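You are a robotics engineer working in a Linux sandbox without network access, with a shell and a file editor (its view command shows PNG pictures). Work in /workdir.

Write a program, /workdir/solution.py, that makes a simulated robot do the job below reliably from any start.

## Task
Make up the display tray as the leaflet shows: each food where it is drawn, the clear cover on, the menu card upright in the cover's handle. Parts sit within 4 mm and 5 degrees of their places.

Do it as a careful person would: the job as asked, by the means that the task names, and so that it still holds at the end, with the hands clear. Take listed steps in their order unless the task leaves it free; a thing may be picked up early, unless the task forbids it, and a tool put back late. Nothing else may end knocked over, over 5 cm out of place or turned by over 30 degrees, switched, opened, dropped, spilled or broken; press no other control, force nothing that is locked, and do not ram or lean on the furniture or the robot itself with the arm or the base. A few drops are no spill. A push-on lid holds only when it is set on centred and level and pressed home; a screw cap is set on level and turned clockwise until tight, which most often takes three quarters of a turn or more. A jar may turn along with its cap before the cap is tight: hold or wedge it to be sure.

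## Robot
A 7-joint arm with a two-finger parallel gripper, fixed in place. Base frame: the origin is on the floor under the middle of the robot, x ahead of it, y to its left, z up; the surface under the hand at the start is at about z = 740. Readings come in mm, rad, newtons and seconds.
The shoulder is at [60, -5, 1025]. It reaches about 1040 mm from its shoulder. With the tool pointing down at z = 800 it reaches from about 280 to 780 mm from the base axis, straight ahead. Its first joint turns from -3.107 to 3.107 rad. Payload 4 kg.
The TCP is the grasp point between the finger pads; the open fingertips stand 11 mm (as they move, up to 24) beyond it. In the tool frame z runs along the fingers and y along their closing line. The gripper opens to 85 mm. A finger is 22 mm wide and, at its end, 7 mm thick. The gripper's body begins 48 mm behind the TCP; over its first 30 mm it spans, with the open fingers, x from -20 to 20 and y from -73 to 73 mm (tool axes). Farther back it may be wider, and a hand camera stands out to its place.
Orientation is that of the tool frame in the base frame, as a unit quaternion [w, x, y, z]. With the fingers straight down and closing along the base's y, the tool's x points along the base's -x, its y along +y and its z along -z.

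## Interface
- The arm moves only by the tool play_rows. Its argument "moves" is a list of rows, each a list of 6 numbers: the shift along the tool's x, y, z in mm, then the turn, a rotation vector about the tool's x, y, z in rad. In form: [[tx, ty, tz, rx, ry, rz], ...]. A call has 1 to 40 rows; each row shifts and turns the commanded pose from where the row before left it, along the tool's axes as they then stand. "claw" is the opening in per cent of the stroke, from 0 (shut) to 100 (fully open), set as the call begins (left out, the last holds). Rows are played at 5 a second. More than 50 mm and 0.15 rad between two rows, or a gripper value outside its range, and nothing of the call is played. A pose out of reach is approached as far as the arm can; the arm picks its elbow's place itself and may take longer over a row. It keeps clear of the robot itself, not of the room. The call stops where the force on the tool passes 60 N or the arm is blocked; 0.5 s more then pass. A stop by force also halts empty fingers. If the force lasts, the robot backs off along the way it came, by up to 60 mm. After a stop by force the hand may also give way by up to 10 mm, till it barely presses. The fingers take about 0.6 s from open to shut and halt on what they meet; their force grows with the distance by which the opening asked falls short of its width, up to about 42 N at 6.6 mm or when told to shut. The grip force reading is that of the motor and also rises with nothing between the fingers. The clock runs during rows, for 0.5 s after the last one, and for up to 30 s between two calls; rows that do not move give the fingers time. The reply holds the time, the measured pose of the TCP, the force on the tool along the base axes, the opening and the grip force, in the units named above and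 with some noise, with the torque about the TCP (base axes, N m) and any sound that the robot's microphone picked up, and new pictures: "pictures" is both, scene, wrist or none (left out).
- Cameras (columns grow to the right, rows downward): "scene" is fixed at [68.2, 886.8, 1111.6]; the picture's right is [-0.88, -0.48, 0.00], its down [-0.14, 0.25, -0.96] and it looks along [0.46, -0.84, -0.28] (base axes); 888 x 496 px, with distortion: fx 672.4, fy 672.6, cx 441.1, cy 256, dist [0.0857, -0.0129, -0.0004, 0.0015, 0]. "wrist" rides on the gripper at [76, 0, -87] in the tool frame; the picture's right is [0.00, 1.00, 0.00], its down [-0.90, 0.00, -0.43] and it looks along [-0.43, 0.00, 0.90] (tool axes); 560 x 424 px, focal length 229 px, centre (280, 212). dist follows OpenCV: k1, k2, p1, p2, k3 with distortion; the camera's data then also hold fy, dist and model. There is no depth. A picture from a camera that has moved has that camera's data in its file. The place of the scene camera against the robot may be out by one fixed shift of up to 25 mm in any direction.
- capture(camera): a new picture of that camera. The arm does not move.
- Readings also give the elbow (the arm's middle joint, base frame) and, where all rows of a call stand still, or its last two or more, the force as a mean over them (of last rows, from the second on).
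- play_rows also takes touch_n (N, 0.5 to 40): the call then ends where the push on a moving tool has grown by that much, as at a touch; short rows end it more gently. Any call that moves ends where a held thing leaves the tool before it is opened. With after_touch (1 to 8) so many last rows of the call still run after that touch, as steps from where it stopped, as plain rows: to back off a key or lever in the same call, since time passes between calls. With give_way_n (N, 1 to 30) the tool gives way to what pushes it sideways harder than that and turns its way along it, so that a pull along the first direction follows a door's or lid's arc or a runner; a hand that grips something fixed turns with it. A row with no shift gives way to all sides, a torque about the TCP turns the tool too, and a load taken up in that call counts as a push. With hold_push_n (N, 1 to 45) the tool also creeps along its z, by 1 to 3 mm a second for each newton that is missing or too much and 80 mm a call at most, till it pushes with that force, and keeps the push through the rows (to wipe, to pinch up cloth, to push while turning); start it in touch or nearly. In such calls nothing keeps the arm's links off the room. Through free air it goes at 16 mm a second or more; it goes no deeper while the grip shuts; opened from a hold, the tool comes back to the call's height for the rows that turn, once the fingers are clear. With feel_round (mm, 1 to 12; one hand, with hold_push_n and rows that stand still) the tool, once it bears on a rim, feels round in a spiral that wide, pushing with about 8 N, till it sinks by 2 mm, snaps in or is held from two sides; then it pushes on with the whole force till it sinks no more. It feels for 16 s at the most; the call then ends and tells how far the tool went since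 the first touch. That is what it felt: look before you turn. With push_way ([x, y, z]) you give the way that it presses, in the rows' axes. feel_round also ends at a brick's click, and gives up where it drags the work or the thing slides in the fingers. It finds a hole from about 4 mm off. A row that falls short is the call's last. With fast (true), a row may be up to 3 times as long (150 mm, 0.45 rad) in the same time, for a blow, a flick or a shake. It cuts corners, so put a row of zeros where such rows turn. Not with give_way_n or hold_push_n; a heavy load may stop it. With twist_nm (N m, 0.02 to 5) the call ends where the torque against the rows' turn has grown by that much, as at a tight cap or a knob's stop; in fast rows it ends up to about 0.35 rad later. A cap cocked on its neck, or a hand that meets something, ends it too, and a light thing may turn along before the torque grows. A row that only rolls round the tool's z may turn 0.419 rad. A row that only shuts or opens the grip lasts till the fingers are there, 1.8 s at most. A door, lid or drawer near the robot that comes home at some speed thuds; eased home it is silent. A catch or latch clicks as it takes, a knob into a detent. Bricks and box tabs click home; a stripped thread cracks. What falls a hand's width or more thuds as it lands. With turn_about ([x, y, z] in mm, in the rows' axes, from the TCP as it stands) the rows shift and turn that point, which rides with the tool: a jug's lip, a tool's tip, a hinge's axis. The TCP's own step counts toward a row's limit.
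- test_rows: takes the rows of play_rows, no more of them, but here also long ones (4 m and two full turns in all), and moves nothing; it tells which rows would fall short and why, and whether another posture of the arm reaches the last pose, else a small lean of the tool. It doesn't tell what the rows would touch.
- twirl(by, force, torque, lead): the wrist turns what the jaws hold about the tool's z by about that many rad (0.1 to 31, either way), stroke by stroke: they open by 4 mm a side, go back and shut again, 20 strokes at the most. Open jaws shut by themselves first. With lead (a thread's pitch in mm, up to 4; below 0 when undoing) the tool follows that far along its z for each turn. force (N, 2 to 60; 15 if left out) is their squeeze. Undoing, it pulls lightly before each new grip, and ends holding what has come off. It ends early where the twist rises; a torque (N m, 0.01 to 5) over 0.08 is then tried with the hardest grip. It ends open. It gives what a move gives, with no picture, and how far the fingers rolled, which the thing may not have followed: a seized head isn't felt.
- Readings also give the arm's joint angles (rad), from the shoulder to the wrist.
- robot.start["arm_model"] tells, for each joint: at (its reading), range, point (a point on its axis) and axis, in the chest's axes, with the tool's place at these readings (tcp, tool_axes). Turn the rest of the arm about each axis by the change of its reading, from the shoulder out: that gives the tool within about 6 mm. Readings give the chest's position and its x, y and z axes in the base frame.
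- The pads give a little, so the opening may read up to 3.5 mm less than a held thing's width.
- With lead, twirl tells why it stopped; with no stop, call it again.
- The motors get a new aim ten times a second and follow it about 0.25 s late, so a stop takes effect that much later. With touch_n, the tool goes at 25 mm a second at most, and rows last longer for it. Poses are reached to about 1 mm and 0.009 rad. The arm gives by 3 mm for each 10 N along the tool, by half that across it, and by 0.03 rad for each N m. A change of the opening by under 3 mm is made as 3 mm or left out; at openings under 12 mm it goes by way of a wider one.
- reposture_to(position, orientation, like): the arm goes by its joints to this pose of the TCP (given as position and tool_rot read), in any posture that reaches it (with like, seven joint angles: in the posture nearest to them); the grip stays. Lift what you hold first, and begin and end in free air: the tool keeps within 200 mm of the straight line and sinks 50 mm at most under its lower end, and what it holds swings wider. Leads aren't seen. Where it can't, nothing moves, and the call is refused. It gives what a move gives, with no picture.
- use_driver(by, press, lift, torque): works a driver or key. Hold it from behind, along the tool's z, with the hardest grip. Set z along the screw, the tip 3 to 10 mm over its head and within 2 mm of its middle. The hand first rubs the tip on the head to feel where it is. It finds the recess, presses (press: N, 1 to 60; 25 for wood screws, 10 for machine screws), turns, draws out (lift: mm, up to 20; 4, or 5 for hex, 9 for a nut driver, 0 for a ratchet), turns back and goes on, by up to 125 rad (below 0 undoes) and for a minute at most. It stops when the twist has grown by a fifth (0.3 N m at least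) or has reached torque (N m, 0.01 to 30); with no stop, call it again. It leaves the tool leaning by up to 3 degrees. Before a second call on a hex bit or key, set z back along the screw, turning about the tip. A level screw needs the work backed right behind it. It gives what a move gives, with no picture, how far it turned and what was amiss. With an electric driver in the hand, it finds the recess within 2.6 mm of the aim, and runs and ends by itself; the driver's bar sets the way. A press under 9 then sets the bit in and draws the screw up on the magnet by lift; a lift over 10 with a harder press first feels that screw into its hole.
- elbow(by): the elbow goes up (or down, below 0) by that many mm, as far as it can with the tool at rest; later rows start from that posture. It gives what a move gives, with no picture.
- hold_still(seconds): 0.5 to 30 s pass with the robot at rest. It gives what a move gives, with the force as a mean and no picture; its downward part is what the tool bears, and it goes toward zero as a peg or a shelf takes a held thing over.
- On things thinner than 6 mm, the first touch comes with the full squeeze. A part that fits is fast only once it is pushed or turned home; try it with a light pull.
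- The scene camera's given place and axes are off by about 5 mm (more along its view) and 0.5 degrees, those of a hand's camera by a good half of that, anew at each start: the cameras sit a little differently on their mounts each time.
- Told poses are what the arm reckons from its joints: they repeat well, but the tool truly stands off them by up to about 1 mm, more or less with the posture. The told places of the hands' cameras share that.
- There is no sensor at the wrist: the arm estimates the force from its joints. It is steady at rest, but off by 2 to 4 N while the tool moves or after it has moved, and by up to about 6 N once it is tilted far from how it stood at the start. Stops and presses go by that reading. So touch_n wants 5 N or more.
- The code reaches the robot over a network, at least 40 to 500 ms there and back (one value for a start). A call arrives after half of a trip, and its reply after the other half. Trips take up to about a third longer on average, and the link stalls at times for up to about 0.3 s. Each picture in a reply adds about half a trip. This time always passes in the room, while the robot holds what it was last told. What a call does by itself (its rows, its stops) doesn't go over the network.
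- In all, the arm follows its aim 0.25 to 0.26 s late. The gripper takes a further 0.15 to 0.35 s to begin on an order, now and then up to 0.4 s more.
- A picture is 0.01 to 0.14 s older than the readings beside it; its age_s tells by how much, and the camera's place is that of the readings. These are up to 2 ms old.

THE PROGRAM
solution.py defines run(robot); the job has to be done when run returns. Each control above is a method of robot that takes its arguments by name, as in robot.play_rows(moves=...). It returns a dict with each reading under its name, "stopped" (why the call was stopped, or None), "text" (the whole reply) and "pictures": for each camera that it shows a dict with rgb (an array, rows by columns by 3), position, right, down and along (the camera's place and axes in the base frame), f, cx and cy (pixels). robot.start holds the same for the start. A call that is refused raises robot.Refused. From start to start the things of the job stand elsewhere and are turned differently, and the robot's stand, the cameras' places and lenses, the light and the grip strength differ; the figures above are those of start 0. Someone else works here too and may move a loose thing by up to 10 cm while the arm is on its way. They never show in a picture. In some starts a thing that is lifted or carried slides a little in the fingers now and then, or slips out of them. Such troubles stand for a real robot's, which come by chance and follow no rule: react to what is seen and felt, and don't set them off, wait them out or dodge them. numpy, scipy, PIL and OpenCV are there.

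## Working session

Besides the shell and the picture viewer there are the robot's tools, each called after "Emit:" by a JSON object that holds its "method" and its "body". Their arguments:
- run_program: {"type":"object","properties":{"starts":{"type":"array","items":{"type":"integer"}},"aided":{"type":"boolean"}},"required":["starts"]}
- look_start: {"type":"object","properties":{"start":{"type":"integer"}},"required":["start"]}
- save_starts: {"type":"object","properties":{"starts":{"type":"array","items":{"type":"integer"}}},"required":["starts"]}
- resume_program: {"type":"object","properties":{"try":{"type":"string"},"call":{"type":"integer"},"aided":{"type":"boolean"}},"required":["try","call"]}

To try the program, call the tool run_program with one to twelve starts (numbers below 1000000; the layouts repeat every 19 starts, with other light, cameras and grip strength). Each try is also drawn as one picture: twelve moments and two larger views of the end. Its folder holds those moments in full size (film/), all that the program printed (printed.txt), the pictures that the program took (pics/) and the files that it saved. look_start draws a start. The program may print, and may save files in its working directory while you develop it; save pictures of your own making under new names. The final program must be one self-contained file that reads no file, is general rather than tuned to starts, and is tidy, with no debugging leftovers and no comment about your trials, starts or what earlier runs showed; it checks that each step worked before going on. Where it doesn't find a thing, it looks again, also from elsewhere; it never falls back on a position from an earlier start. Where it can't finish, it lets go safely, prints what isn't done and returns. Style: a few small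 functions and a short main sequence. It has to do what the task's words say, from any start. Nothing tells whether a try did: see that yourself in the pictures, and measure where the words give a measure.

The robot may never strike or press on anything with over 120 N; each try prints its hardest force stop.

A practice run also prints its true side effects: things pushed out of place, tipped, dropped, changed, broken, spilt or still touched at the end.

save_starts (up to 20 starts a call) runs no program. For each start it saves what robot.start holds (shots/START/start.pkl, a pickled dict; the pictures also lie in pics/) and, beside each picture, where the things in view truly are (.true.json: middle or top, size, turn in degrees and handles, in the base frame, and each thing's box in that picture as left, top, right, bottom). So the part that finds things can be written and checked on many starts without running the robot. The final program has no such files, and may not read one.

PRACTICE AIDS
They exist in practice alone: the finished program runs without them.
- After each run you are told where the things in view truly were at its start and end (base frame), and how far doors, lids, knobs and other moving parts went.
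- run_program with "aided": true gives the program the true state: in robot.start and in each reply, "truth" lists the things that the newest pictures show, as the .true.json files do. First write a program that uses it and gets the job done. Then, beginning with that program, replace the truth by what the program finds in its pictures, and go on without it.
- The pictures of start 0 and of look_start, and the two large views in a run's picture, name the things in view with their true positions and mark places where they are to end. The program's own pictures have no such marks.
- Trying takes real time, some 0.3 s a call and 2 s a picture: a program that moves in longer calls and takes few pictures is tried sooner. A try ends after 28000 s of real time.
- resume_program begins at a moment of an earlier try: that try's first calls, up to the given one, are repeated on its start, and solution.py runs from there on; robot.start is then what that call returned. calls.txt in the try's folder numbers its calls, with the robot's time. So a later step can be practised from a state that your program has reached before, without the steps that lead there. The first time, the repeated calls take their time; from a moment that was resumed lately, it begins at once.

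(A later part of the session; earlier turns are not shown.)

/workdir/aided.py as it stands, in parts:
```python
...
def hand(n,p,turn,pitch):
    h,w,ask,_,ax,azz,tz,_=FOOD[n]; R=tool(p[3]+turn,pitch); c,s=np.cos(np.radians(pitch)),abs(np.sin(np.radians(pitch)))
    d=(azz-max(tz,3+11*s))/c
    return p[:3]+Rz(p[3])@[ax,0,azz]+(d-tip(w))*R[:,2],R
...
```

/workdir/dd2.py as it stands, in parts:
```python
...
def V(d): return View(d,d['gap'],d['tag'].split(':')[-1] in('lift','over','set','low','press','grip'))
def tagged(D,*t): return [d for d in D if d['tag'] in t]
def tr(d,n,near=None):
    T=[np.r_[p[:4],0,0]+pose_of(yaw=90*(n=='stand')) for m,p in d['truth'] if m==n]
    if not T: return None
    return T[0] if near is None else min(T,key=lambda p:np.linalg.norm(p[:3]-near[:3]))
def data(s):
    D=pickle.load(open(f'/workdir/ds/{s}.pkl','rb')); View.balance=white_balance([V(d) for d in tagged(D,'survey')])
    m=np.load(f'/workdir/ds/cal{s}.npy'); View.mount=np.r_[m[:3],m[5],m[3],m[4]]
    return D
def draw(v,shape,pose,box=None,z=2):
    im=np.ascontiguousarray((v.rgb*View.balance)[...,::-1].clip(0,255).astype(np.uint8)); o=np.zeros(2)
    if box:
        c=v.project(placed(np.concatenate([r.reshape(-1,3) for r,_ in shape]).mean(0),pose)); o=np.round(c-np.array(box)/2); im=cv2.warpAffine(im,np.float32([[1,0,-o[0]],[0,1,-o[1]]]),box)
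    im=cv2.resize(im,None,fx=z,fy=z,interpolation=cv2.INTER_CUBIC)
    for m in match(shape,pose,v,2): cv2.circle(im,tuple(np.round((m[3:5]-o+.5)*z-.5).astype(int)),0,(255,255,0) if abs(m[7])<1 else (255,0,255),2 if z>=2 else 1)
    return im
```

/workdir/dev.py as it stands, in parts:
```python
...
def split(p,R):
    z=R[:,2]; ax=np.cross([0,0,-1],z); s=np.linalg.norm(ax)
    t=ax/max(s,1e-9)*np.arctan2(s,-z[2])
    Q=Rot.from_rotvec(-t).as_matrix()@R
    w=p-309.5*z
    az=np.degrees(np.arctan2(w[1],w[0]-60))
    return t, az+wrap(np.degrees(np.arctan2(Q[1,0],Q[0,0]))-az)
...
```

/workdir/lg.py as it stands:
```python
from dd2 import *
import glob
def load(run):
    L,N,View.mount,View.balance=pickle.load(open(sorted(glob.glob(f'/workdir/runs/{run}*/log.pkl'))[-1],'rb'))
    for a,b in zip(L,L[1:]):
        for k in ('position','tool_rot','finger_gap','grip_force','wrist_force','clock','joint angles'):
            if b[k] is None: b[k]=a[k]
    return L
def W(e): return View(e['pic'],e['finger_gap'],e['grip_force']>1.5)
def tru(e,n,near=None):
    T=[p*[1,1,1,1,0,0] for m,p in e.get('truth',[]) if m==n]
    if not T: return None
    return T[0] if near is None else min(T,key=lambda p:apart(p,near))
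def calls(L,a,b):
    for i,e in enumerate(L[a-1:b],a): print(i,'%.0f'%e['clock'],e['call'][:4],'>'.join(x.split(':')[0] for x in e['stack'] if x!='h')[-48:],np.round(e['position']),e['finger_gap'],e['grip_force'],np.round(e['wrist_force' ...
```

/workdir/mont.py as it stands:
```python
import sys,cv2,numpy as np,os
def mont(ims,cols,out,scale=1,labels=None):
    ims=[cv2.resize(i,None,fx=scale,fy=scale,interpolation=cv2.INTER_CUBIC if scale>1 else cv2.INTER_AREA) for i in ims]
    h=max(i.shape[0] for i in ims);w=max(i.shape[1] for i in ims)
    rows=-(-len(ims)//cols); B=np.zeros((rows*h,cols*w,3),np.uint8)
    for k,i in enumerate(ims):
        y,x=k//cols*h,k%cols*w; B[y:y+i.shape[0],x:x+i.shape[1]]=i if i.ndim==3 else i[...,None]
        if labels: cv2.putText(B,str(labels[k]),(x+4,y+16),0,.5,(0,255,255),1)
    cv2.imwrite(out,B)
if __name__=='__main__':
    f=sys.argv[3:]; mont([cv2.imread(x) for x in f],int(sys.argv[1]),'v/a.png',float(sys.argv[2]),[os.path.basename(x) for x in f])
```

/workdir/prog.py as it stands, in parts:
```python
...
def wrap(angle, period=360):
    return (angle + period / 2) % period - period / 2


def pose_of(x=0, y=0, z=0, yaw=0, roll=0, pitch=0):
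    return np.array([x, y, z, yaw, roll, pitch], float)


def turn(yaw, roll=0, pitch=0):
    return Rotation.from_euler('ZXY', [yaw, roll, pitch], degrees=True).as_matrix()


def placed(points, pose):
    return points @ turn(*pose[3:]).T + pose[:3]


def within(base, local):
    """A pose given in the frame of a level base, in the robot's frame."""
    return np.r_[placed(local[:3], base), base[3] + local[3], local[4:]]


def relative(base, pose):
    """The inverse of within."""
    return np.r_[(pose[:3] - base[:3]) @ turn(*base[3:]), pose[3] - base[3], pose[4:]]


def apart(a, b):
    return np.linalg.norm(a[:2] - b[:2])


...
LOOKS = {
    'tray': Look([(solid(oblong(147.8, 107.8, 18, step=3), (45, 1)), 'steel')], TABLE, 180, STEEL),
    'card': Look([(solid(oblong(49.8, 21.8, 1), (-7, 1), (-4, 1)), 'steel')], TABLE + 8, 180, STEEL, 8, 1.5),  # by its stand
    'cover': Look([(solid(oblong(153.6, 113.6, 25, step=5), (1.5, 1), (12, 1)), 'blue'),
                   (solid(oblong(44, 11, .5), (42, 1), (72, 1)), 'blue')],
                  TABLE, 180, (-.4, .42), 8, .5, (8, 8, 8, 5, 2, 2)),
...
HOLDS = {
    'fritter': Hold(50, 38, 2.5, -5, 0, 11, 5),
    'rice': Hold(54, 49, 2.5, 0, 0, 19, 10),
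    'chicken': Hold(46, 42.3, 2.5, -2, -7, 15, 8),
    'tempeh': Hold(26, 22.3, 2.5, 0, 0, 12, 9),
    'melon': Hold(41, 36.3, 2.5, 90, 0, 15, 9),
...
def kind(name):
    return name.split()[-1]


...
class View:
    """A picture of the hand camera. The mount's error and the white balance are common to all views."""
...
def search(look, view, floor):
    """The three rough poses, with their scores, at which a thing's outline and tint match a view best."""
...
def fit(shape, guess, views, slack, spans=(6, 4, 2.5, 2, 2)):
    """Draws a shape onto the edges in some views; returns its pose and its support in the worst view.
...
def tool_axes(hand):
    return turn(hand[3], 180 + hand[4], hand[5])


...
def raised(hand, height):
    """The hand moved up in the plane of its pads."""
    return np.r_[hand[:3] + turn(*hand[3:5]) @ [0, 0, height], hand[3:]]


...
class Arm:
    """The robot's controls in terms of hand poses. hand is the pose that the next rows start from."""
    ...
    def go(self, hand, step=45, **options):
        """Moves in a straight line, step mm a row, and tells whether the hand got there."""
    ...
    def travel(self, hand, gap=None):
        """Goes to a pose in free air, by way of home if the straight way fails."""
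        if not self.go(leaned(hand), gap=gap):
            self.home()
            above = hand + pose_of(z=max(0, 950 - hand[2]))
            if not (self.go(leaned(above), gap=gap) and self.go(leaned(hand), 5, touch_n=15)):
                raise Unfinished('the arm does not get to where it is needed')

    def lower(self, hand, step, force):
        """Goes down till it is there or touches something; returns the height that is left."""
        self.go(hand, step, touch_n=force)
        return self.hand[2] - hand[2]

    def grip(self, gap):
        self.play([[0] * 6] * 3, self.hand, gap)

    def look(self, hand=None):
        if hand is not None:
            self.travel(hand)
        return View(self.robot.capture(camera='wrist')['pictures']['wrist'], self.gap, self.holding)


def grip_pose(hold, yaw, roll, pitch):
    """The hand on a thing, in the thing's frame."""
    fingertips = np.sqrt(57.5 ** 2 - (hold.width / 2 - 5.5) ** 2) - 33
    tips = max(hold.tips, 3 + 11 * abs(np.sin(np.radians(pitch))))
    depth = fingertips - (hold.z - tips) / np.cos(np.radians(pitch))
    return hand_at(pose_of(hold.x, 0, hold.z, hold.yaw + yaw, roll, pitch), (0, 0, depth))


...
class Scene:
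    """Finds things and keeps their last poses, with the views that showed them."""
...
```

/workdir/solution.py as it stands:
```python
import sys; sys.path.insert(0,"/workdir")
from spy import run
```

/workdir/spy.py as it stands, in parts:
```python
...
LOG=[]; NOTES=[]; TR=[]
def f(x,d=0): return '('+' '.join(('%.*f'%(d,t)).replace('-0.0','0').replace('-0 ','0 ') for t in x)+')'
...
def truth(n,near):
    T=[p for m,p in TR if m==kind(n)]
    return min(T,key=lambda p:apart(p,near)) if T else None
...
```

View /workdir/runs/023_start19/film.png

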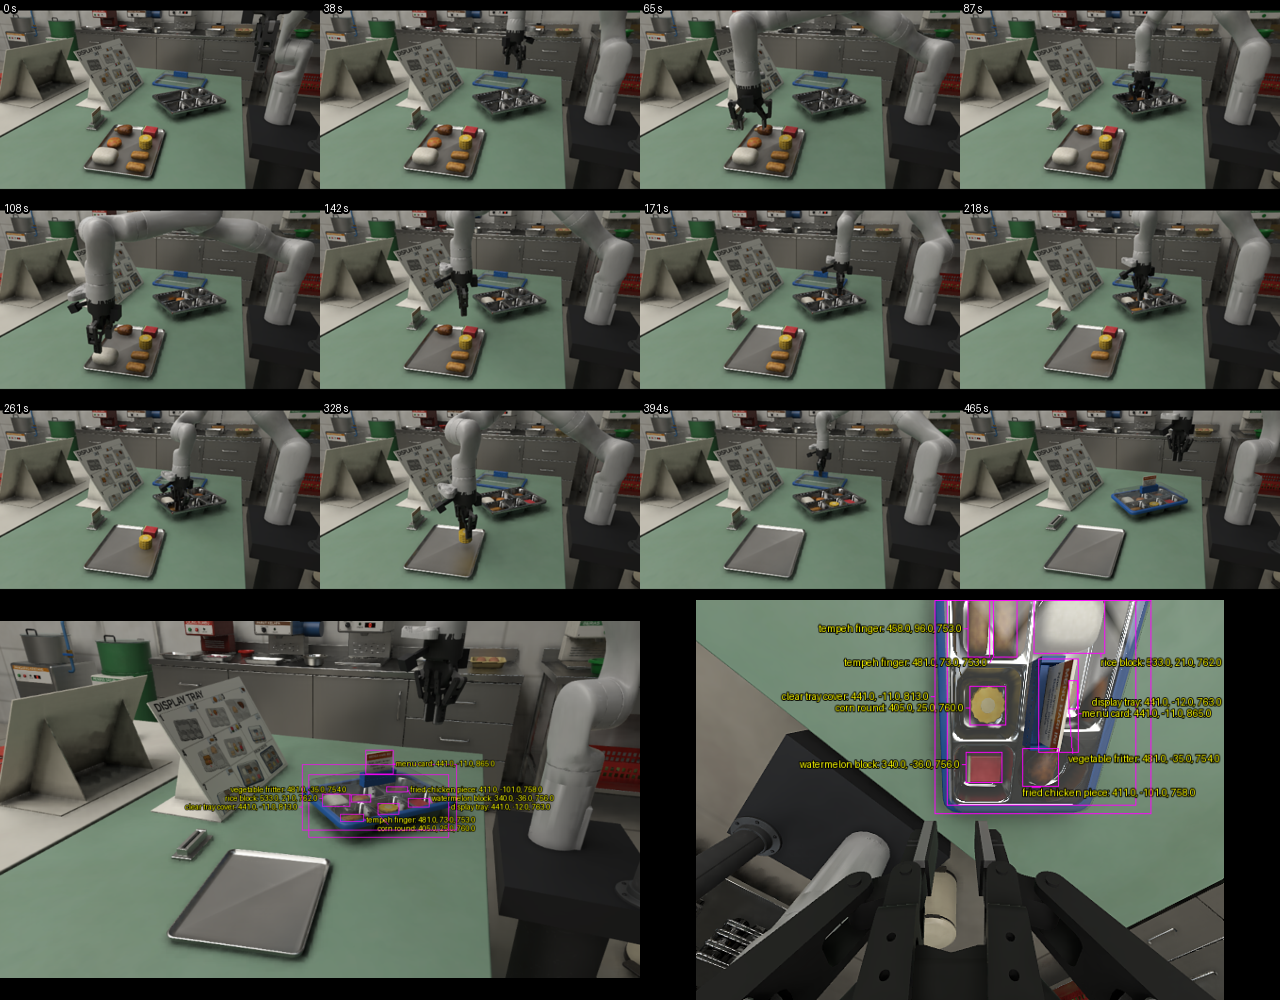

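```bash
cd /workdir && python -c "
from lg import *
L=load('023_start33'); calls(L,172,200)
k=LOOKS['tray']; ims=[]
for i,e in enumerate(L,1):
    if 'pic' in e and i>=180 and any(x.startswith('spot') for x in e['stack']) and 'survey' not in e['stack'] and len(ims)<4:
        v=W(e); T=tru(e,'tray'); r=[]
        for sc,p in search(k,v,740):
            q,sh=fit(k.shape,p,[v],k.slack); r.append((round(sc,2),round(sh,2),None if T is None else round(apart(q,T),1)))
        print(i,r); ims.append(draw(v,k.shape,T if T is not None else q,z=1))
mont(ims,2,'v/a.png')
"
```

```text
172 336 play place_food>move>carry>travel>go>play [514. 138. 862.] 44.9 7.7 [ 0. -1.  1.] 
173 338 play place_food>move>carry>travel>go>play [ 548. -160.  856.] 44.9 7.6 [ 0. -1.  1.] 
174 338 capt place_food>move>carry>look [ 548. -160.  856.] 44.9 7.6 [ 0. -1.  1.] 
175 340 play place_food>move>carry>travel>go>play [ 547. -161.  841.] 44.9 7.6 [1. 0. 0.] 
176 342 play place_food>move>carry>set_down>lower>go>play [ 548. -161.  802.] 44.9 6.9 [ 1. -1.  2.] 
177 345 play place_food>move>carry>set_down>lower>go>play [ 547. -160.  786.] 44.9 7.3 [ 0.  1. -0.] 
178 346 play place_food>move>carry>set_down>grip>play [ 547. -160.  787.] 49.2 0.0 [0. 1. 0.] 
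179 348 play place_food>move>carry>set_down>go>play [ 547. -161.  816.] 49.2 0.0 [-1.  1.  1.] 
180 349 play place_food>move>carry>set_down>travel>go>play [ 547. -161.  845.] 49.2 0.0 [0. 0. 1.] 
181 351 play ind><genexpr>>spot>look_over>look>travel>go>play [ 474. -137.  845.] 49.2 0.0 [ 0. -1.  2.] 
182 351 capt >find_on_tray>find><genexpr>>spot>look_over>look [ 474. -137.  845.] 49.2 0.0 [ 0. -1.  2.] 
183 353 play ind><genexpr>>spot>look_over>look>travel>go>play [ 605. -174.  946.] 49.2 0.0 [-0.  1.  1.] 
184 353 capt >find_on_tray>find><genexpr>>spot>look_over>look [ 605. -174.  946.] 49.2 0.0 [-0.  1.  1.] 
185 355 play _tray>find><genexpr>>guesses>survey>home>go>play [ 605. -174.  979.] 49.2 0.1 [0. 0. 2.] 
186 358 repo >find_on_tray>find><genexpr>>guesses>survey>home [ 450.   -0. 1079.] 49.2 0.0 [3. 0. 2.] 
187 362 play ind><genexpr>>guesses>survey>look>travel>go>play [ 225. -450. 1090.] 49.2 0.1 [0. 0. 2.] 
188 362 capt >find_on_tray>find><genexpr>>guesses>survey>look [ 225. -450. 1090.] 49.2 0.1 [0. 0. 2.] 
189 365 play ind><genexpr>>guesses>survey>look>travel>go>play [ 453. -276. 1091.] 49.2 0.0 [ 2. -1.  2.] 
190 365 capt >find_on_tray>find><genexpr>>guesses>survey>look [ 453. -276. 1091.] 49.2 0.0 [ 2. -1.  2.] 
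191 367 play ind><genexpr>>guesses>survey>look>travel>go>play [ 540.   -0. 1090.] 49.2 0.1 [ 1. -1.  2.] 
192 367 capt >find_on_tray>find><genexpr>>guesses>survey>look [ 540.   -0. 1090.] 49.2 0.1 [ 1. -1.  2.] 
193 370 play ind><genexpr>>guesses>survey>look>travel>go>play [ 454.  275. 1091.] 49.2 0.0 [ 1. -3.  3.] 
194 370 capt >find_on_tray>find><genexpr>>guesses>survey>look [ 454.  275. 1091.] 49.2 0.0 [ 1. -3.  3.] 
195 372 play ind><genexpr>>guesses>survey>look>travel>go>play [ 226.  451. 1090.] 49.2 0.0 [-0. -2.  1.] 
196 372 capt >find_on_tray>find><genexpr>>guesses>survey>look [ 226.  451. 1090.] 49.2 0.0 [-0. -2.  1.] 
197 385 play ind><genexpr>>spot>look_over>look>travel>go>play [ 607. -172.  949.] 49.2 0.2 [ 0. -1.  2.] 
198 385 capt >find_on_tray>find><genexpr>>spot>look_over>look [ 607. -172.  949.] 49.2 0.2 [ 0. -1.  2.] 
199 390 play ind><genexpr>>spot>look_over>look>travel>go>play [556. 136. 949.] 49.2 0.0 [-1. -0.  3.] 
200 390 capt >find_on_tray>find><genexpr>>spot>look_over>look [556. 136. 949.] 49.2 0.0 [-1. -0.  3.] 
182 [(0.33, np.float64(0.22), np.float64(8.4)), (0.28, np.float64(0.02), np.float64(158.7)), (0.2, np.float64(0.0), np.float64(302.3))]
184 [(0.73, np.float64(0.85), np.float64(0.4)), (0.53, np.float64(0.16), np.float64(299.2)), (0.44, np.float64(0.08), np.float64(175.6))]
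198 [(0.72, np.float64(0.86), np.float64(0.7)), (0.54, np.float64(0.45), np.float64(289.5)), (0.44, np.float64(0.05), np.float64(174.9))]
200 [(0.61, np.float64(0.43), np.float64(1.8)), (0.5, np.float64(0.29), np.float64(332.1)), (0.33, np.float64(0.02), np.float64(150.8))]
```

View /workdir/v/a.png

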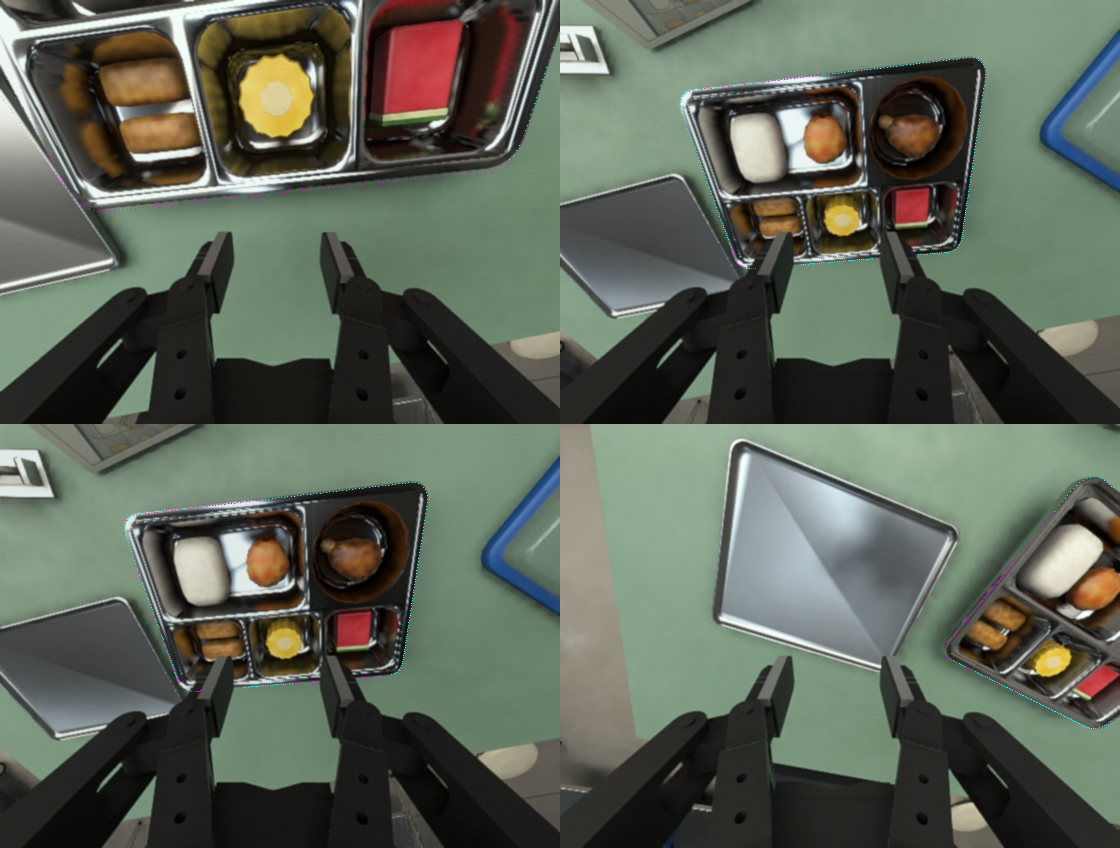

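```bash
cd /workdir && python -c "
from lg import *
L=load('023_start21'); calls(L,112,212)
" | cut -c1-150 | awk '{$2="";print}' | sed 's/place_food>//; s/>go>play//' | sed -n '1,64p;82,90p'
```

```text
112  play move>pick_up>travel [ 645. -170. 821.] 40.1 0.0 [-2. -0. 0.]
113  play move>pick_up>lower [ 645. -170. 776.] 40.1 0.1 [-2. 0. 0.]
114  play move>pick_up>grip>play [ 644. -170. 776.] 29.9 0.0 [-2. 0. 0.]
115  play move>pick_up>grip>play [ 645. -170. 776.] 24.8 7.7 [-2. 0. 1.]
116  play move>carry [ 645. -170. 801.] 24.8 8.1 [-3. 0. -1.]
117  play move>carry>travel [ 644. -169. 850.] 24.8 8.0 [-1. 0. -0.]
118  play move>carry>travel [ 293. -526. 845.] 24.8 7.5 [-2. 0. -1.]
119  capt move>carry>look [ 293. -526. 845.] 24.8 7.5 [-2. 0. -1.]
120  play move>carry>travel [ 292. -523. 830.] 24.8 6.8 [-3. 0. -0.]
121  play move>carry>set_down>lower [ 292. -523. 791.] 24.8 7.0 [-2. -2. 0.]
122  play move>carry>set_down>lower [ 292. -523. 781.] 22.1 0.4 [-2. -1. 0.] 8: the held thing left the tool; th
123  play move>carry>set_down>lower [ 293. -523. 780.] 22.4 1.4 [-1. 0. 5.]
124  play move>carry>set_down>grip>play [ 292. -523. 780.] 28.9 0.1 [-1. -1. -0.]
125  play move>carry>set_down [ 292. -524. 806.] 28.9 0.1 [-0. -1. 0.]
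126  play move>carry>set_down>travel [ 292. -523. 837.] 28.9 0.1 [-2. 1. -1.]
127  play ind><genexpr>>spot>look_over>look>travel [ 260. -446. 846.] 28.9 0.1 [-3. 1. -1.]
128  capt >find_on_tray>find><genexpr>>spot>look_over>look [ 260. -446. 846.] 28.9 0.1 [-3. 1. -1.]
129  play move>pick_up>travel [ 290. -524. 836.] 32.0 0.0 [-2. 0. -1.]
130  play move>pick_up>travel [ 290. -524. 821.] 32.0 0.1 [-2. 0. 1.]
131  play move>pick_up>lower [ 290. -524. 775.] 32.0 0.0 [-1. 0. -0.]
132  play move>pick_up>grip>play [ 290. -524. 776.] 24.8 7.5 [-1. 0. 0.]
133  play move>nudge [ 290. -524. 780.] 24.8 8.1 [-1. -1. -0.]
134  play move>nudge [ 293. -523. 780.] 24.8 7.2 [-0. -1. -0.]
135  play move>nudge>set_down>lower [ 293. -523. 776.] 24.8 8.0 [-0. -0. 0.]
136  play move>nudge>set_down>grip>play [ 293. -523. 776.] 28.6 0.1 [-0. -0. -0.]
137  play move>nudge>set_down [ 293. -524. 806.] 28.6 0.0 [-2. 0. -1.]
138  play move>nudge>set_down>travel [ 292. -523. 836.] 28.6 0.0 [-1. 1. -0.]
139  play ind><genexpr>>spot>look_over>look>travel [ 261. -446. 846.] 28.6 0.1 [-2. 2. 1.]
140  capt >find_on_tray>find><genexpr>>spot>look_over>look [ 261. -446. 846.] 28.6 0.1 [-2. 2. 1.]
141  play push_home>travel [ 293. -551. 842.] 0.0 25.0 [-1. 1. -1.]
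142  play push_home>lower [ 292. -552. 770.] 0.0 24.5 [-0. -0. -0.]
143  play push_home [ 293. -540. 771.] 0.0 25.2 [-0. -0. -0.]
144  play push_home [ 293. -546. 770.] 0.0 25.2 [-1. -0. -0.]
145  play push_home>travel [ 293. -546. 841.] 0.0 25.3 [-2. 1. -1.]
146  play ind><genexpr>>spot>look_over>look>travel [ 261. -455. 845.] 0.0 25.7 [-1. 0. -2.]
147  capt >find_on_tray>find><genexpr>>spot>look_over>look [ 261. -455. 845.] 0.0 25.7 [-1. 0. -2.]
148  play ind><genexpr>>spot>look_over>look>travel [ 570. -146. 846.] 0.0 25.0 [-1. 1. 0.]
149  capt >find_on_tray>find><genexpr>>spot>look_over>look [ 570. -146. 846.] 0.0 25.0 [-1. 1. 0.]
150  play ind><genexpr>>spot>look_over>look>travel [ 604. -113. 845.] 0.0 24.9 [-1. 1. -1.]
151  capt >find_on_tray>find><genexpr>>spot>look_over>look [ 604. -113. 845.] 0.0 24.9 [-1. 1. -1.]
152  play move>pick_up>travel [ 678. -127. 836.] 40.1 0.0 [-1. 0. -1.]
153  capt move>pick_up>look [ 678. -127. 836.] 40.1 0.0 [-1. 0. -1.]
154  play move>pick_up>travel [ 678. -128. 821.] 40.1 0.0 [-2. 2. -2.]
155  play move>pick_up>lower [ 678. -129. 776.] 40.1 0.1 [-1. 2. -0.]
156  play move>pick_up>grip>play [ 678. -129. 776.] 29.9 0.0 [-0. 2. -0.]
157  play move>pick_up>grip>play [ 678. -129. 776.] 24.8 7.4 [-0. 2. 0.]
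158  play move>carry [ 679. -129. 801.] 24.8 7.3 [-2. 0. -1.]
159  play move>carry>travel [ 678. -128. 851.] 24.8 7.9 [-1. -0. -1.]
160  play move>carry>travel [ 291. -547. 854.] 24.8 7.7 [-1. 1. -2.]
161  capt move>carry>look [ 291. -547. 854.] 24.8 7.7 [-1. 1. -2.]
162  play move>carry>travel [ 290. -546. 840.] 24.8 7.8 [-1. 0. -3.]
163  play move>carry>set_down>lower [ 290. -546. 801.] 24.8 7.4 [-1. 1. 0.]
164  play move>carry>set_down>lower [ 290. -546. 786.] 24.8 7.6 [-0. 0. 0.]
165  play move>carry>set_down>grip>play [ 290. -546. 786.] 28.6 0.0 [0. 0. 1.]
166  play move>carry>set_down [ 290. -546. 816.] 28.6 0.0 [-1. 1. 0.]
167  play move>carry>set_down>travel [ 290. -546. 846.] 28.6 0.0 [-1. 2. -1.]
168  play ind><genexpr>>spot>look_over>look>travel [ 260. -476. 846.] 28.6 0.1 [-2. -1. -1.]
169  capt >find_on_tray>find><genexpr>>spot>look_over>look [ 260. -476. 846.] 28.6 0.1 [-2. -1. -1.]
170  play move>pick_up>travel [ 288. -547. 836.] 32.3 0.2 [-2. 1. -1.]
171  play move>pick_up>travel [ 288. -547. 821.] 32.3 0.0 [-1. 1. -2.]
172  play move>pick_up>lower [ 288. -547. 785.] 32.0 0.0 [-2. 2. 1.] 10: the force on the tool changed b
173  play move>pick_up>travel [ 287. -547. 845.] 32.3 0.1 [-2. -1. 0.]
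174  play ind><genexpr>>spot>look_over>look>travel [ 259. -477. 846.] 32.3 0.2 [-2. 1. -1.]
175  capt >find_on_tray>find><genexpr>>spot>look_over>look [ 259. -477. 846.] 32.3 0.2 [-2. 1. -1.]
193  capt >find_on_tray>find><genexpr>>spot>look_over>look [ 260. -487. 845.] 32.3 0.2 [-0. 0. -0.]
194  play move>pick_up>travel [ 290. -563. 835.] 32.3 0.0 [-1. 0. 1.]
195  play move>pick_up>travel [ 289. -562. 820.] 32.3 0.0 [-2. 1. -0.]
196  play move>pick_up>lower [ 290. -564. 779.] 32.0 0.1 [-1. 2. 7.]
197  play move>pick_up>grip>play [ 290. -564. 780.] 22.8 1.4 [-0. 0. 5.]
198  play move>pick_up>grip>play [ 289. -564. 780.] 32.0 0.1 [-0. 2. -1.]
199  play move>pick_up>travel [ 289. -562. 836.] 32.0 0.1 [-0. 1. -1.]
200  play ind><genexpr>>spot>look_over>look>travel [ 261. -492. 846.] 32.0 0.0 [-3. 2. 1.]
201  capt >find_on_tray>find><genexpr>>spot>look_over>look [ 261. -492. 846.] 32.0 0.0 [-3. 2. 1.]
```

```bash
cd /workdir && head -40 runs/023_start21/notes.txt | cut -c1-110; python -c "
from lg import *
L=load('023_start21'); ims=[]
for i in (119,128,140,147,161,169):
    e=L[i-1]; ims.append(e['pic']['rgb'][0:300,130:430,::-1])
mont(ims,3,'v/a.png',1.7,[119,128,140,147,161,169])
"
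```

```text
12 survey 480
21 mount (0.5 1.4 2.9 -0.1 0.0 -0.4)
21 find tray (1.4 0.4 0.0 -0.1 0.0 0.0)
23 find fritter (-0.2 0.6 0.0 0.5 0.0 0.0)
23 plan (175 -0 0) (175 0 0)
33 unconfirmed tray
35 find tray (1.8 0.5 0.0 -0.4 0.0 0.0)
43 find fritter (-1.0 -0.5 0.0 -1.0 0.0 0.0)
43 fritter (0.6 -1.5 -1.8) true (1.2 -1.3 -1.0 0.0)
45 find rice (0.1 0.3 0.0 0 0.0 0.0)
45 plan (180 0 0) (180 0 0)
63 find rice (0.3 0.3 0.0 -0.1 0.0 0.0)
63 rice (-0.7 2.8 0.0) true (0.0 3.0 0.0 0.0)
63 plan (180 0 0) (180 0 0)
75 find rice (0.6 0 0.0 0 0.0 0.0)
75 rice (0.1 0.5 0.1) true (1.0 1.0 0.0 0.0)
77 find chicken (0.5 -0.5 0.0 0.3 0.0 0.0)
77 plan (-2 0 -3) (-2 0 -3)
95 find chicken (-0.8 0.1 0.0 0.3 0.0 0.0)
95 chicken (3.7 -0.3 -1.7) true (4.0 -1.3 -2.0 0.0)
95 plan (178 -0 0) (178 -0 0)
107 find chicken (-1.2 0.1 0.0 -0.1 0.0 0.0)
107 chicken (-0.7 -0.6 -2.0) true (-1.0 -1.3 -2.0 0.0)
109 find inner tempeh (0.6 -0.1 0.0 0.5 0.0 0.0)
109 plan (180 0 0) (0 -0 0)
122 ! place_food:inner tempeh ['lower', 'set_down', 'carry'] 8: the held thing left the tool; the commande [] 
128 find inner tempeh (0.1 -0.2 0.0 0.4 0.0 0.0)
128 inner tempeh (-2.5 -8.9 -0.3) true (-2.0 -8.0 -1.0 0.0)
128 plan (360 -0 0) (360 -0 0)
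140 find inner tempeh (0.2 -0.8 0.0 0.6 0.0 0.0)
140 inner tempeh (-0.3 -9.5 -0.2) true (0.0 -8.0 -1.0 0.0)
140 plan (0 -0 0) (0 -0 0)
147 find inner tempeh (0.3 -0.2 0.0 0.4 0.0 0.0)
147 inner tempeh (-0.2 -1.2 -0.3) true (0.0 0.0 -1.0 0.0)
151 find outer tempeh (0.4 0.2 0.0 0.6 0.0 0.0)
151 plan (180 0 0) (0 -0 0)
169 find outer tempeh (0.7 -0.4 0.0 0.0 0.0 0.0)
169 outer tempeh (-3.9 -0.5 -0.8) true (-4.0 1.0 -1.0 0.0)
169 plan (0 -0 0) (0 -0 0)
172 ! place_food:outer tempeh ['lower', 'pick_up:outer tempeh', 'move:outer tempeh'] 10: the force on the tool
```

View /workdir/v/a.png

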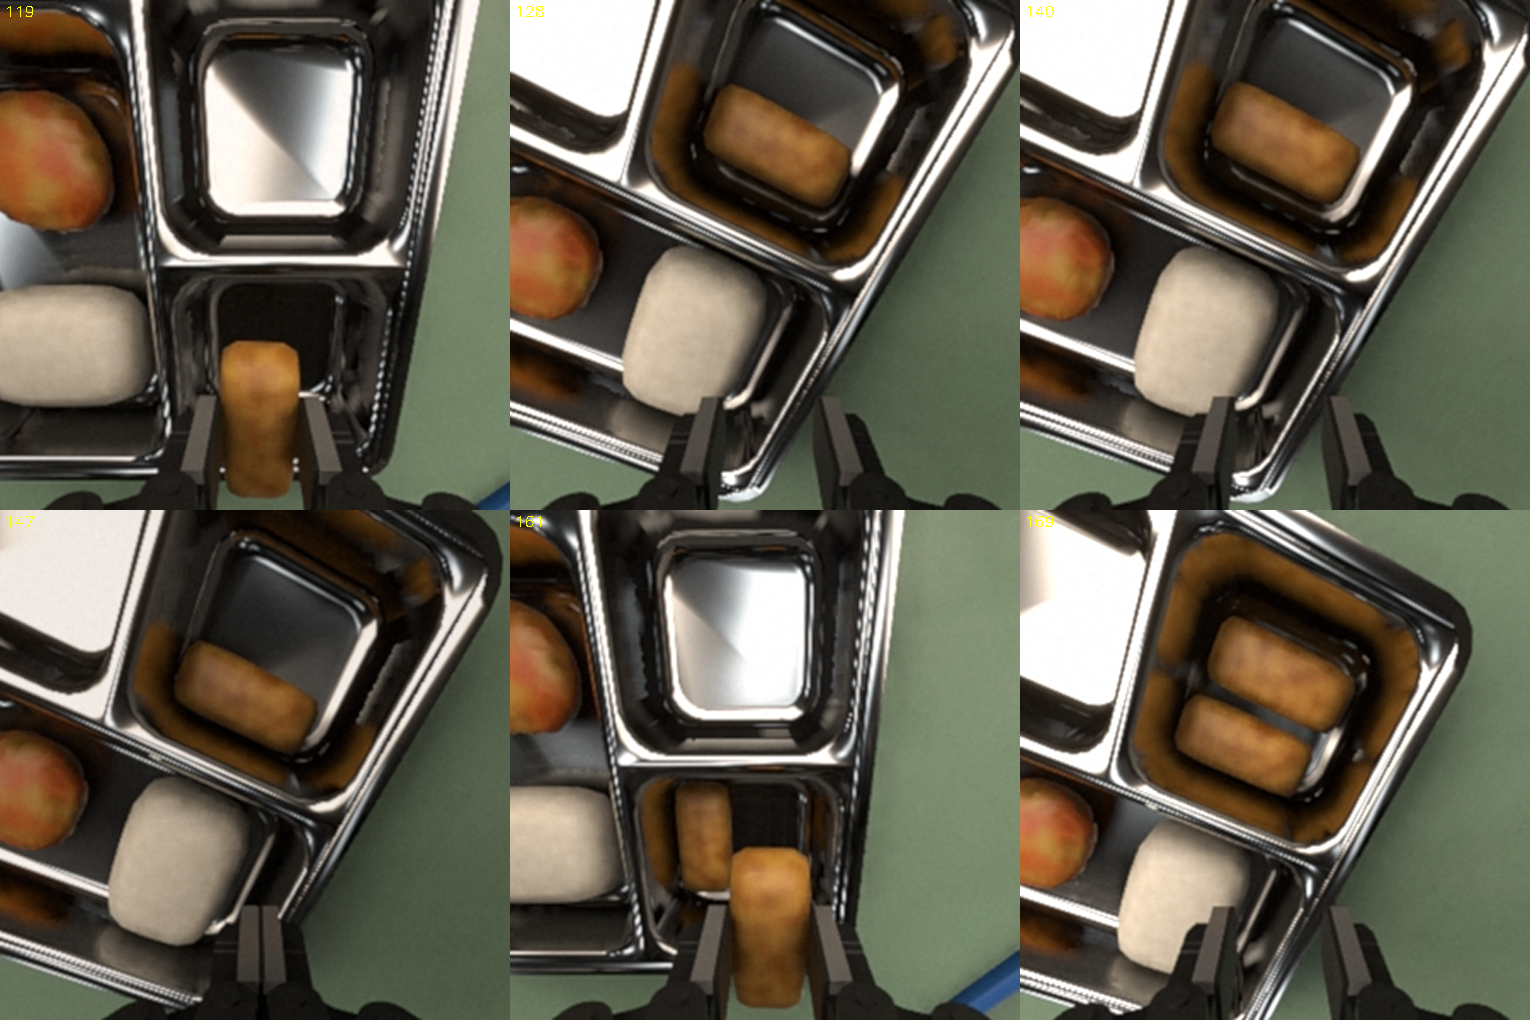

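```bash
cd /workdir && cat >> lg.py <<'E'
def H(e):
    w,x,y,z=e['tool_rot']; a=(Rotation.from_quat([x,y,z,w])*Rotation.from_quat([1,0,0,0])).as_euler('ZXY',degrees=True)
    return np.r_[e['position'],a*[1,1,-1]]
def nameof(e):
    for x in e['stack']:
        if ':' in x: return x.split(':')[1]
    return 'cover' if 'place_cover' in e['stack'] else 'card'
def has(e,k): return any(x.split(':')[0]==k for x in e['stack'])
E
cat > t7.py <<'E'
from lg import *
import sys
for run in sys.argv[1:]:
    L=load(run); print(run,View.mount)
    for i,e in enumerate(L):
        if 'pic' in e and e['stack'][-2:]==['carry','look'] and nameof(e) in FOODS:
            n=nameof(e); k=kind(n); hold=HOLDS[k]
            g=max(j for j in range(i) if has(L[j],'pick_up') and has(L[j],'grip')); hv=max(j for j in range(g) if 'pic' in L[j])
            r=next((j for j in range(i,len(L)) if has(L[j],'set_down') and has(L[j],'grip')),None)
            if r is None: continue
            a=next(j for j in range(r,len(L)) if 'pic' in L[j])
            def rel(hand,ev):
                t=tru(ev,k,hand); t=placed(np.array([hold.x,0,hold.z]),t); return (t-hand[:3])@tool_axes(hand)
            T=tru(L[a],'tray'); fin=relative(T,tru(L[a],k,H(L[r])))-FOODS[n]-LANDINGS.get(n,0)
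            hp=relative(T,H(L[r])); want=placed(np.array([hold.x,0,hold.z]),FOODS[n]+LANDINGS.get(n,0))
            print('%-13s'%n,'grip',rel(H(L[g]),L[hv]).round(1),'carried',rel(H(e),e).round(1),'after',rel(H(L[r]),L[a]).round(1),'aim',((placed(want,T)-H(L[r])[:3])@tool_axes(H(L[r]))).round(1),'fin',fin[:2].round(1),H(L[r])[4:].round(1))
E
python t7.py 023_start19 023_start21 023_start33
```

```text
023_start19 [ 3.25  0.68 -1.79 -0.14 -0.01 -0.15]
fritter       grip [ 0.5  0.6 15.5] carried [ 0.1  0.5 18. ] after [ 1.9  2.9 15.7] aim [ 0.   1.9 15.7] fin [1.1 1.8] [-0.3 -0. ]
rice          grip [-1.   0.3 11.3] carried [-1.2 -0.1 12.2] after [-1.6  0.5 10.9] aim [ 1.2  0.2 11.1] fin [ 0.3 -2.8] [0.1 2.8]
chicken       grip [-1.4 -0.  15.1] carried [-1.8 -0.3 15.8] after [-1.8  0.1 15.6] aim [-0.7  1.5 15.6] fin [ 0.1 -1.8] [ 0.2 -0.1]
inner tempeh  grip [-1.5  0.2 22.2] carried [-1.8  0.2 23.6] after [-2.  -0.  23.7] aim [-0.6 -0.7 23.7] fin [1.3 0.7] [0.1 0.1]
outer tempeh  grip [-0.7  0.9 20.4] carried [-1.3  0.4 20.6] after [-1.1  0.2 30. ] aim [-0.1 -0.6 20. ] fin [1.  0.8] [-0.1 -0.1]
melon         grip [ 0.9  0.3 15.2] carried [ 0.9 -0.7 15.5] after [ 1.1 -0.3 16.7] aim [-0.7  0.  16.8] fin [ 0.3 -1.9] [-0. -3.]
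corn          grip [ 0.4  0.3 16.9] carried [-0.5  0.2 17.7] after [-0.1  1.7 16.2] aim [ 0.2  2.3 16.2] fin [ 0.2 -0.6] [-0.2 -0.1]
023_start21 [ 0.53  1.45  2.9  -0.13  0.02 -0.39]
fritter       grip [-0.1 -1.4 16.7] carried [ 2.1  0.6 16.9] after [ 2.4 -1.2 16. ] aim [ 1.2  0.1 16. ] fin [ 1.2 -1.3] [ 0. -0.]
rice          grip [-0.8  0.8 11.3] carried [-0.9  0.5 11.3] after [-0.9  0.7 11.8] aim [ 2.1  0.6 11.8] fin [0. 3.] [-0.2  0.1]
chicken       grip [-1.5 -0.3 14.4] carried [-2.8 -1.1 14.9] after [-3.1 -1.  14.8] aim [ 1.  -1.8 14.6] fin [ 4.  -1.3] [ 0.  -3.1]
inner tempeh  grip [-2.   0.1 20. ] carried [-3.9  1.3 23.1] after [-2.5  0.9 25.2] aim [-0.5  1.4 25.2] fin [-2.   0.5] [0.1 0.1]
outer tempeh  grip [-0.4 -0.4 20.1] carried [-2.   1.4 19.9] after [-1.8  0.8 31. ] aim [ 2.2  1.7 21. ] fin [-4.  1.] [-0.1  0.1]
023_start33 [ 1.82  2.99 -0.11 -0.05 -0.16 -0.09]
fritter       grip [-0.7  3.  17. ] carried [-0.5  1.2 17. ] after [-0.5  2.4 15.8] aim [-0.7  1.5 15.8] fin [0.9 0.1] [ 0.1 -0. ]
rice          grip [-1.7 -0.5 12. ] carried [-1.1 -0.2 11.7] after [-1.5  0.  11.1] aim [-0.3 -0.4 11.1] fin [ 0.4 -1.3] [0.1 0.1]
chicken       grip [-0.3 -0.7 14.9] carried [-1.7 -0.6 15.1] after [-0.6  0.  15.1] aim [-1.   0.2 15.1] fin [-0.4  0.1] [0.  0.3]
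inner tempeh  grip [-1.7 -0.2 20.2] carried [-1.7  0.1 21.1] after [-1.4  0.4 20.5] aim [-0.7 -0.8 20.5] fin [0.7 1.2] [-0.1  0.2]
outer tempeh  grip [-0.8 -0.3 19.4] carried [-1.3 -0.2 19.8] after [-1.7 -0.1 29.8] aim [-0.  -0.5 19.8] fin [1.7 0.4] [-0.1 -0.2]
melon         grip [ 1.7 -0.2 14.7] carried [ 1.7  0.5 19.1] after [ 1.4  0.8 19.2] aim [-0.1  0.6 19.2] fin [0.2 1.5] [-0.1 -2.8]
corn          grip [-2.2  0.4 15.1] carried [-2.2 -0.1 14.8] after [-2.3 -0.1 16.6] aim [-0.9  1.  16.6] fin [-1.1 -1.4] [-0.2  0.3]
```

```bash
cd /workdir && cat > t8.py <<'E'
from dd2 import *
import sys
def HH(d):
    w,x,y,z=d['quat']; a=(Rotation.from_quat([x,y,z,w])*Rotation.from_quat([1,0,0,0])).as_euler('ZXY',degrees=True)
    return np.r_[d['tcp'],a*[1,1,-1]]
R={}; ims=[]
rng=np.random.default_rng(0)
for s in range(19):
    D=data(s)
    for n in ('fritter','rice','chicken','tempeh','melon','corn'):
        for d in tagged(D,n+':over'):
            h=HH(d); T=tr(d,n,h); Y=tr(d,'tray')
            if T is None or Y is None or np.linalg.norm((T-h)[:3])>60: continue
            v=View(d,d['gap'],False); k=LOOKS[n]
            g=T+pose_of(*rng.normal(0,1.2,2),rng.uniform(0,3),rng.normal(0,1))
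            for lab,sl in (('z',(3,3,3,3,0,0)),('zp',(3,3,3,3,3,3))):
                p,sh=fit(k.shape,g,[v],sl,(8,6,4,2.5,2,2))
                e=(p-T)[:3]@turn(h[3]); R.setdefault((n,lab),[]).append(np.r_[e,wrap(p[3]-T[3]),sh])
            if s==3: ims.append(draw(v,k.shape,p,(200,200),2))
    for d in tagged(D,'tempeh:over'):
        h=HH(d); Y=tr(d,'tray'); v=V(d)
        for lab,sl in (('',(5,5,0,10,0,0)),('z',(5,5,2,10,0,0))):
            p,sh=fit(LOOKS['tray'].shape,Y+pose_of(*rng.normal(0,1.2,2)),[v],sl); w=np.array([-89,-66,3.])
            R.setdefault(('tray',lab),[]).append(np.r_[(placed(w,p)-placed(w,Y))@turn(h[3]),wrap(p[3]-Y[3]),sh])
for k,r in R.items():
    r=np.array(r); print(k,len(r),'mean',r.mean(0),'sd',r.std(0),'min share %.2f'%r[:,4].min())
mont(ims,4,'v/a.png')
E
python t8.py
```

```text
('fritter', 'z') 17 mean [-0.31 -0.31  0.33  0.74  0.42] sd [1.13 1.55 2.14 1.72 0.12] min share 0.22
('fritter', 'zp') 17 mean [-0.57 -0.34  0.01  0.64  0.42] sd [1.18 1.36 1.94 1.7  0.13] min share 0.24
('rice', 'z') 19 mean [ 0.6  -0.06 -0.7   0.11  0.55] sd [0.85 0.76 0.41 1.84 0.09] min share 0.39
('rice', 'zp') 19 mean [-0.58 -0.03 -1.52 -0.4   0.59] sd [1.6  0.72 1.33 1.72 0.13] min share 0.41
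('chicken', 'z') 19 mean [ 0.43 -0.36  0.78 -0.36  0.46] sd [1.44 0.89 1.27 0.91 0.04] min share 0.39
('chicken', 'zp') 19 mean [ 0.82 -0.67  1.37 -0.64  0.51] sd [1.06 1.05 1.16 1.1  0.04] min share 0.43
('tempeh', 'z') 36 mean [ 1.57  0.06  1.66 -0.24  0.57] sd [1.17 0.78 1.73 1.48 0.12] min share 0.25
('tempeh', 'zp') 36 mean [ 0.39 -0.06  0.41 -0.25  0.63] sd [0.99 0.77 1.58 1.25 0.14] min share 0.29
('melon', 'z') 19 mean [ 0.87  0.44  2.58 -0.3   0.45] sd [2.93 2.11 5.38 1.6  0.15] min share 0.15
('melon', 'zp') 19 mean [ 0.35 -0.09  1.75 -0.26  0.51] sd [2.24 1.17 4.16 1.78 0.12] min share 0.34
('corn', 'z') 18 mean [ 1.76 -0.06  1.64  0.12  0.62] sd [0.67 0.64 0.43 0.59 0.15] min share 0.44
('corn', 'zp') 18 mean [ 1.8   0.04  1.67 -0.07  0.63] sd [0.7  0.82 0.52 0.97 0.15] min share 0.46
('tray', '') 38 mean [-0.34 -0.33  0.   -0.11  0.88] sd [1.19 1.09 0.   0.29 0.1 ] min share 0.45
('tray', 'z') 38 mean [-0.38 -0.26  0.06 -0.13  0.91] sd [1.12 1.07 0.36 0.27 0.06] min share 0.74
```

View /workdir/v/a.png

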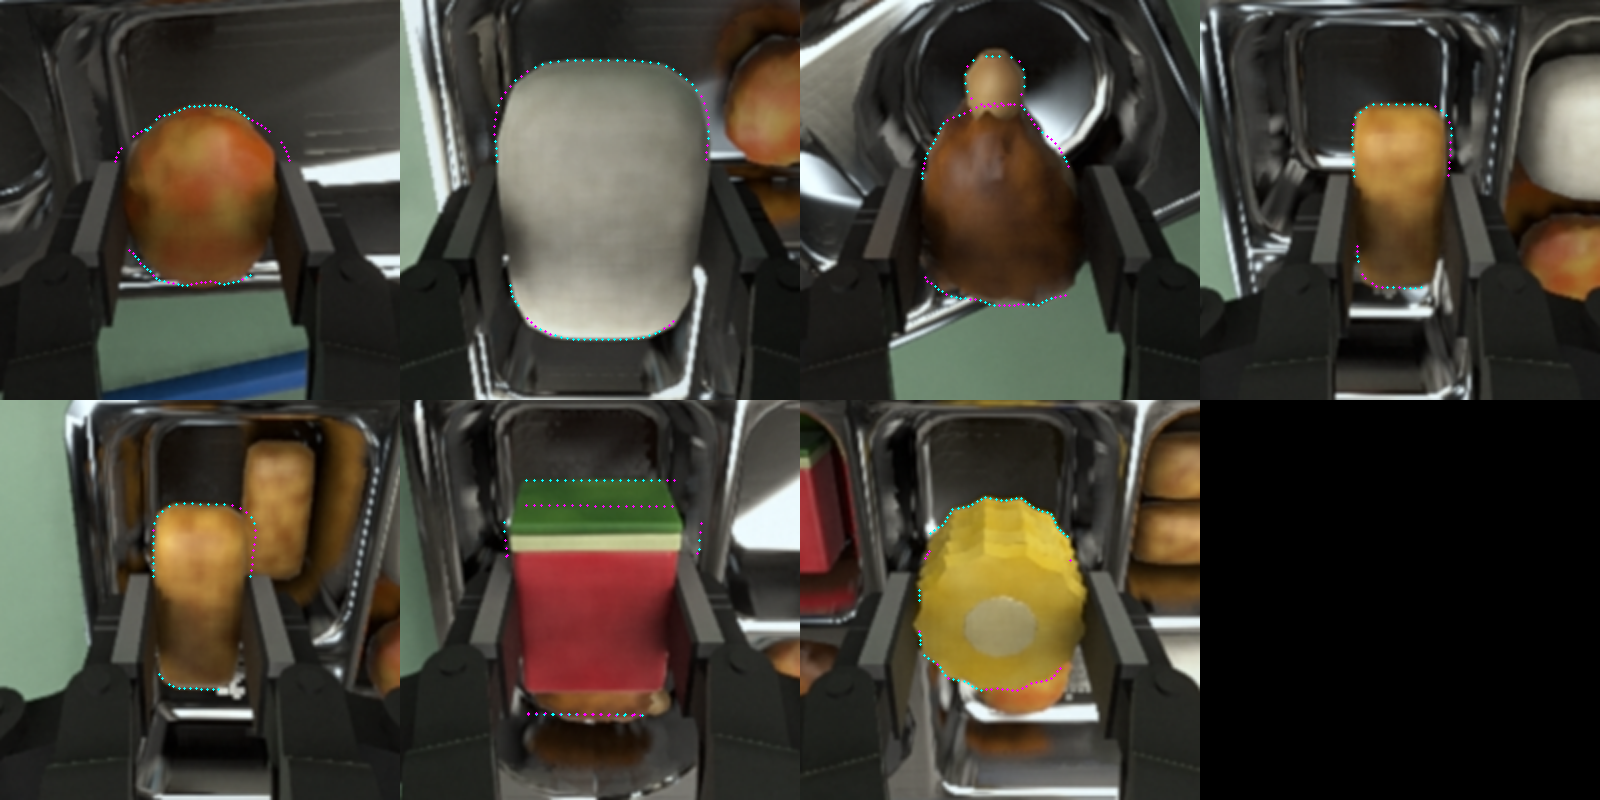

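```bash
cd /workdir && cat > ex1.py <<'E'
import sys; sys.path.insert(0,'/workdir')
import spy
from spy import *
def main(robot):
    arm=Arm(robot); sc=Scene(arm); hold=HOLDS['tempeh']
    def state():
        T=truth('tray',arm.hand); T=T*[1,1,1,1,0,0]; ts=sorted([(relative(T,p*[1,1,1,1,0,0]),p) for m,p in TR if m=='tempeh'],key=lambda a:a[0][1]); return T,ts
    arm.look(); v=arm.hand; T,ts=state(); print('tray',f(T[:4]),[f(np.r_[r[:3],wrap(r[3],180),p[4]],1) for r,p in ts])
    for roll,op,tips,bias,dx in ((-10,31,10,-1,4),(-7,31,11,-1,-3),(-14,32,10,-1,3),(-10,32,9,0,-3),(-10,30,12,-1,3)):
        o=ts[0][0].copy(); o[3]=wrap(o[3],180); src=within(T,o+pose_of(y=bias))
        hand=within(src,grip_pose(hold._replace(tips=tips),0,roll,0))
        print('lean',f(relative(T,raised(hand,100))[:3]-relative(T,hand)[:3]))
        arm.travel(raised(hand,50),op); left=arm.lower(hand,5,10); F=LOG[-1]['wrist_force']
        arm.grip(hold.squeeze); g=(arm.gap,LOG[-1]['grip_force'],arm.holding)
        arm.go(raised(arm.hand,3),2); arm.go(raised(hand,3)+np.r_[turn(T[3])@[dx,0,0],0,0,0],3); arm.lower(raised(arm.hand,-2),2,7); arm.grip(28.5); arm.go(raised(arm.hand,40),10)
        arm.look(v); T,ts=state(); print((roll,op,tips,bias,dx),'left %.1f'%left,F,g,'tray',f(T[:4]),[f(np.r_[r[:3],wrap(r[3],180),p[4]],1) for r,p in ts])
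def run(robot): spy.run(robot,main)
E
echo "import sys; sys.path.insert(0,'/workdir')
from ex1 import run" > solution.py; python -c "
from prog import *
h=grip_pose(HOLDS['tempeh'],0,-10,0); print(raised(h,100)-h)"; sed -n 165,171p runs/023_start21/calls.txt | cut -c1-120
```

```text
[ 0.         17.36481777 98.4807753   0.          0.          0.        ]
165 314.1 s play_rows
166 315.5 s play_rows
167 316.3 s play_rows
168 319.1 s play_rows
169 319.1 s capture
170 323.4 s play_rows
171 324.1 s play_rows
```

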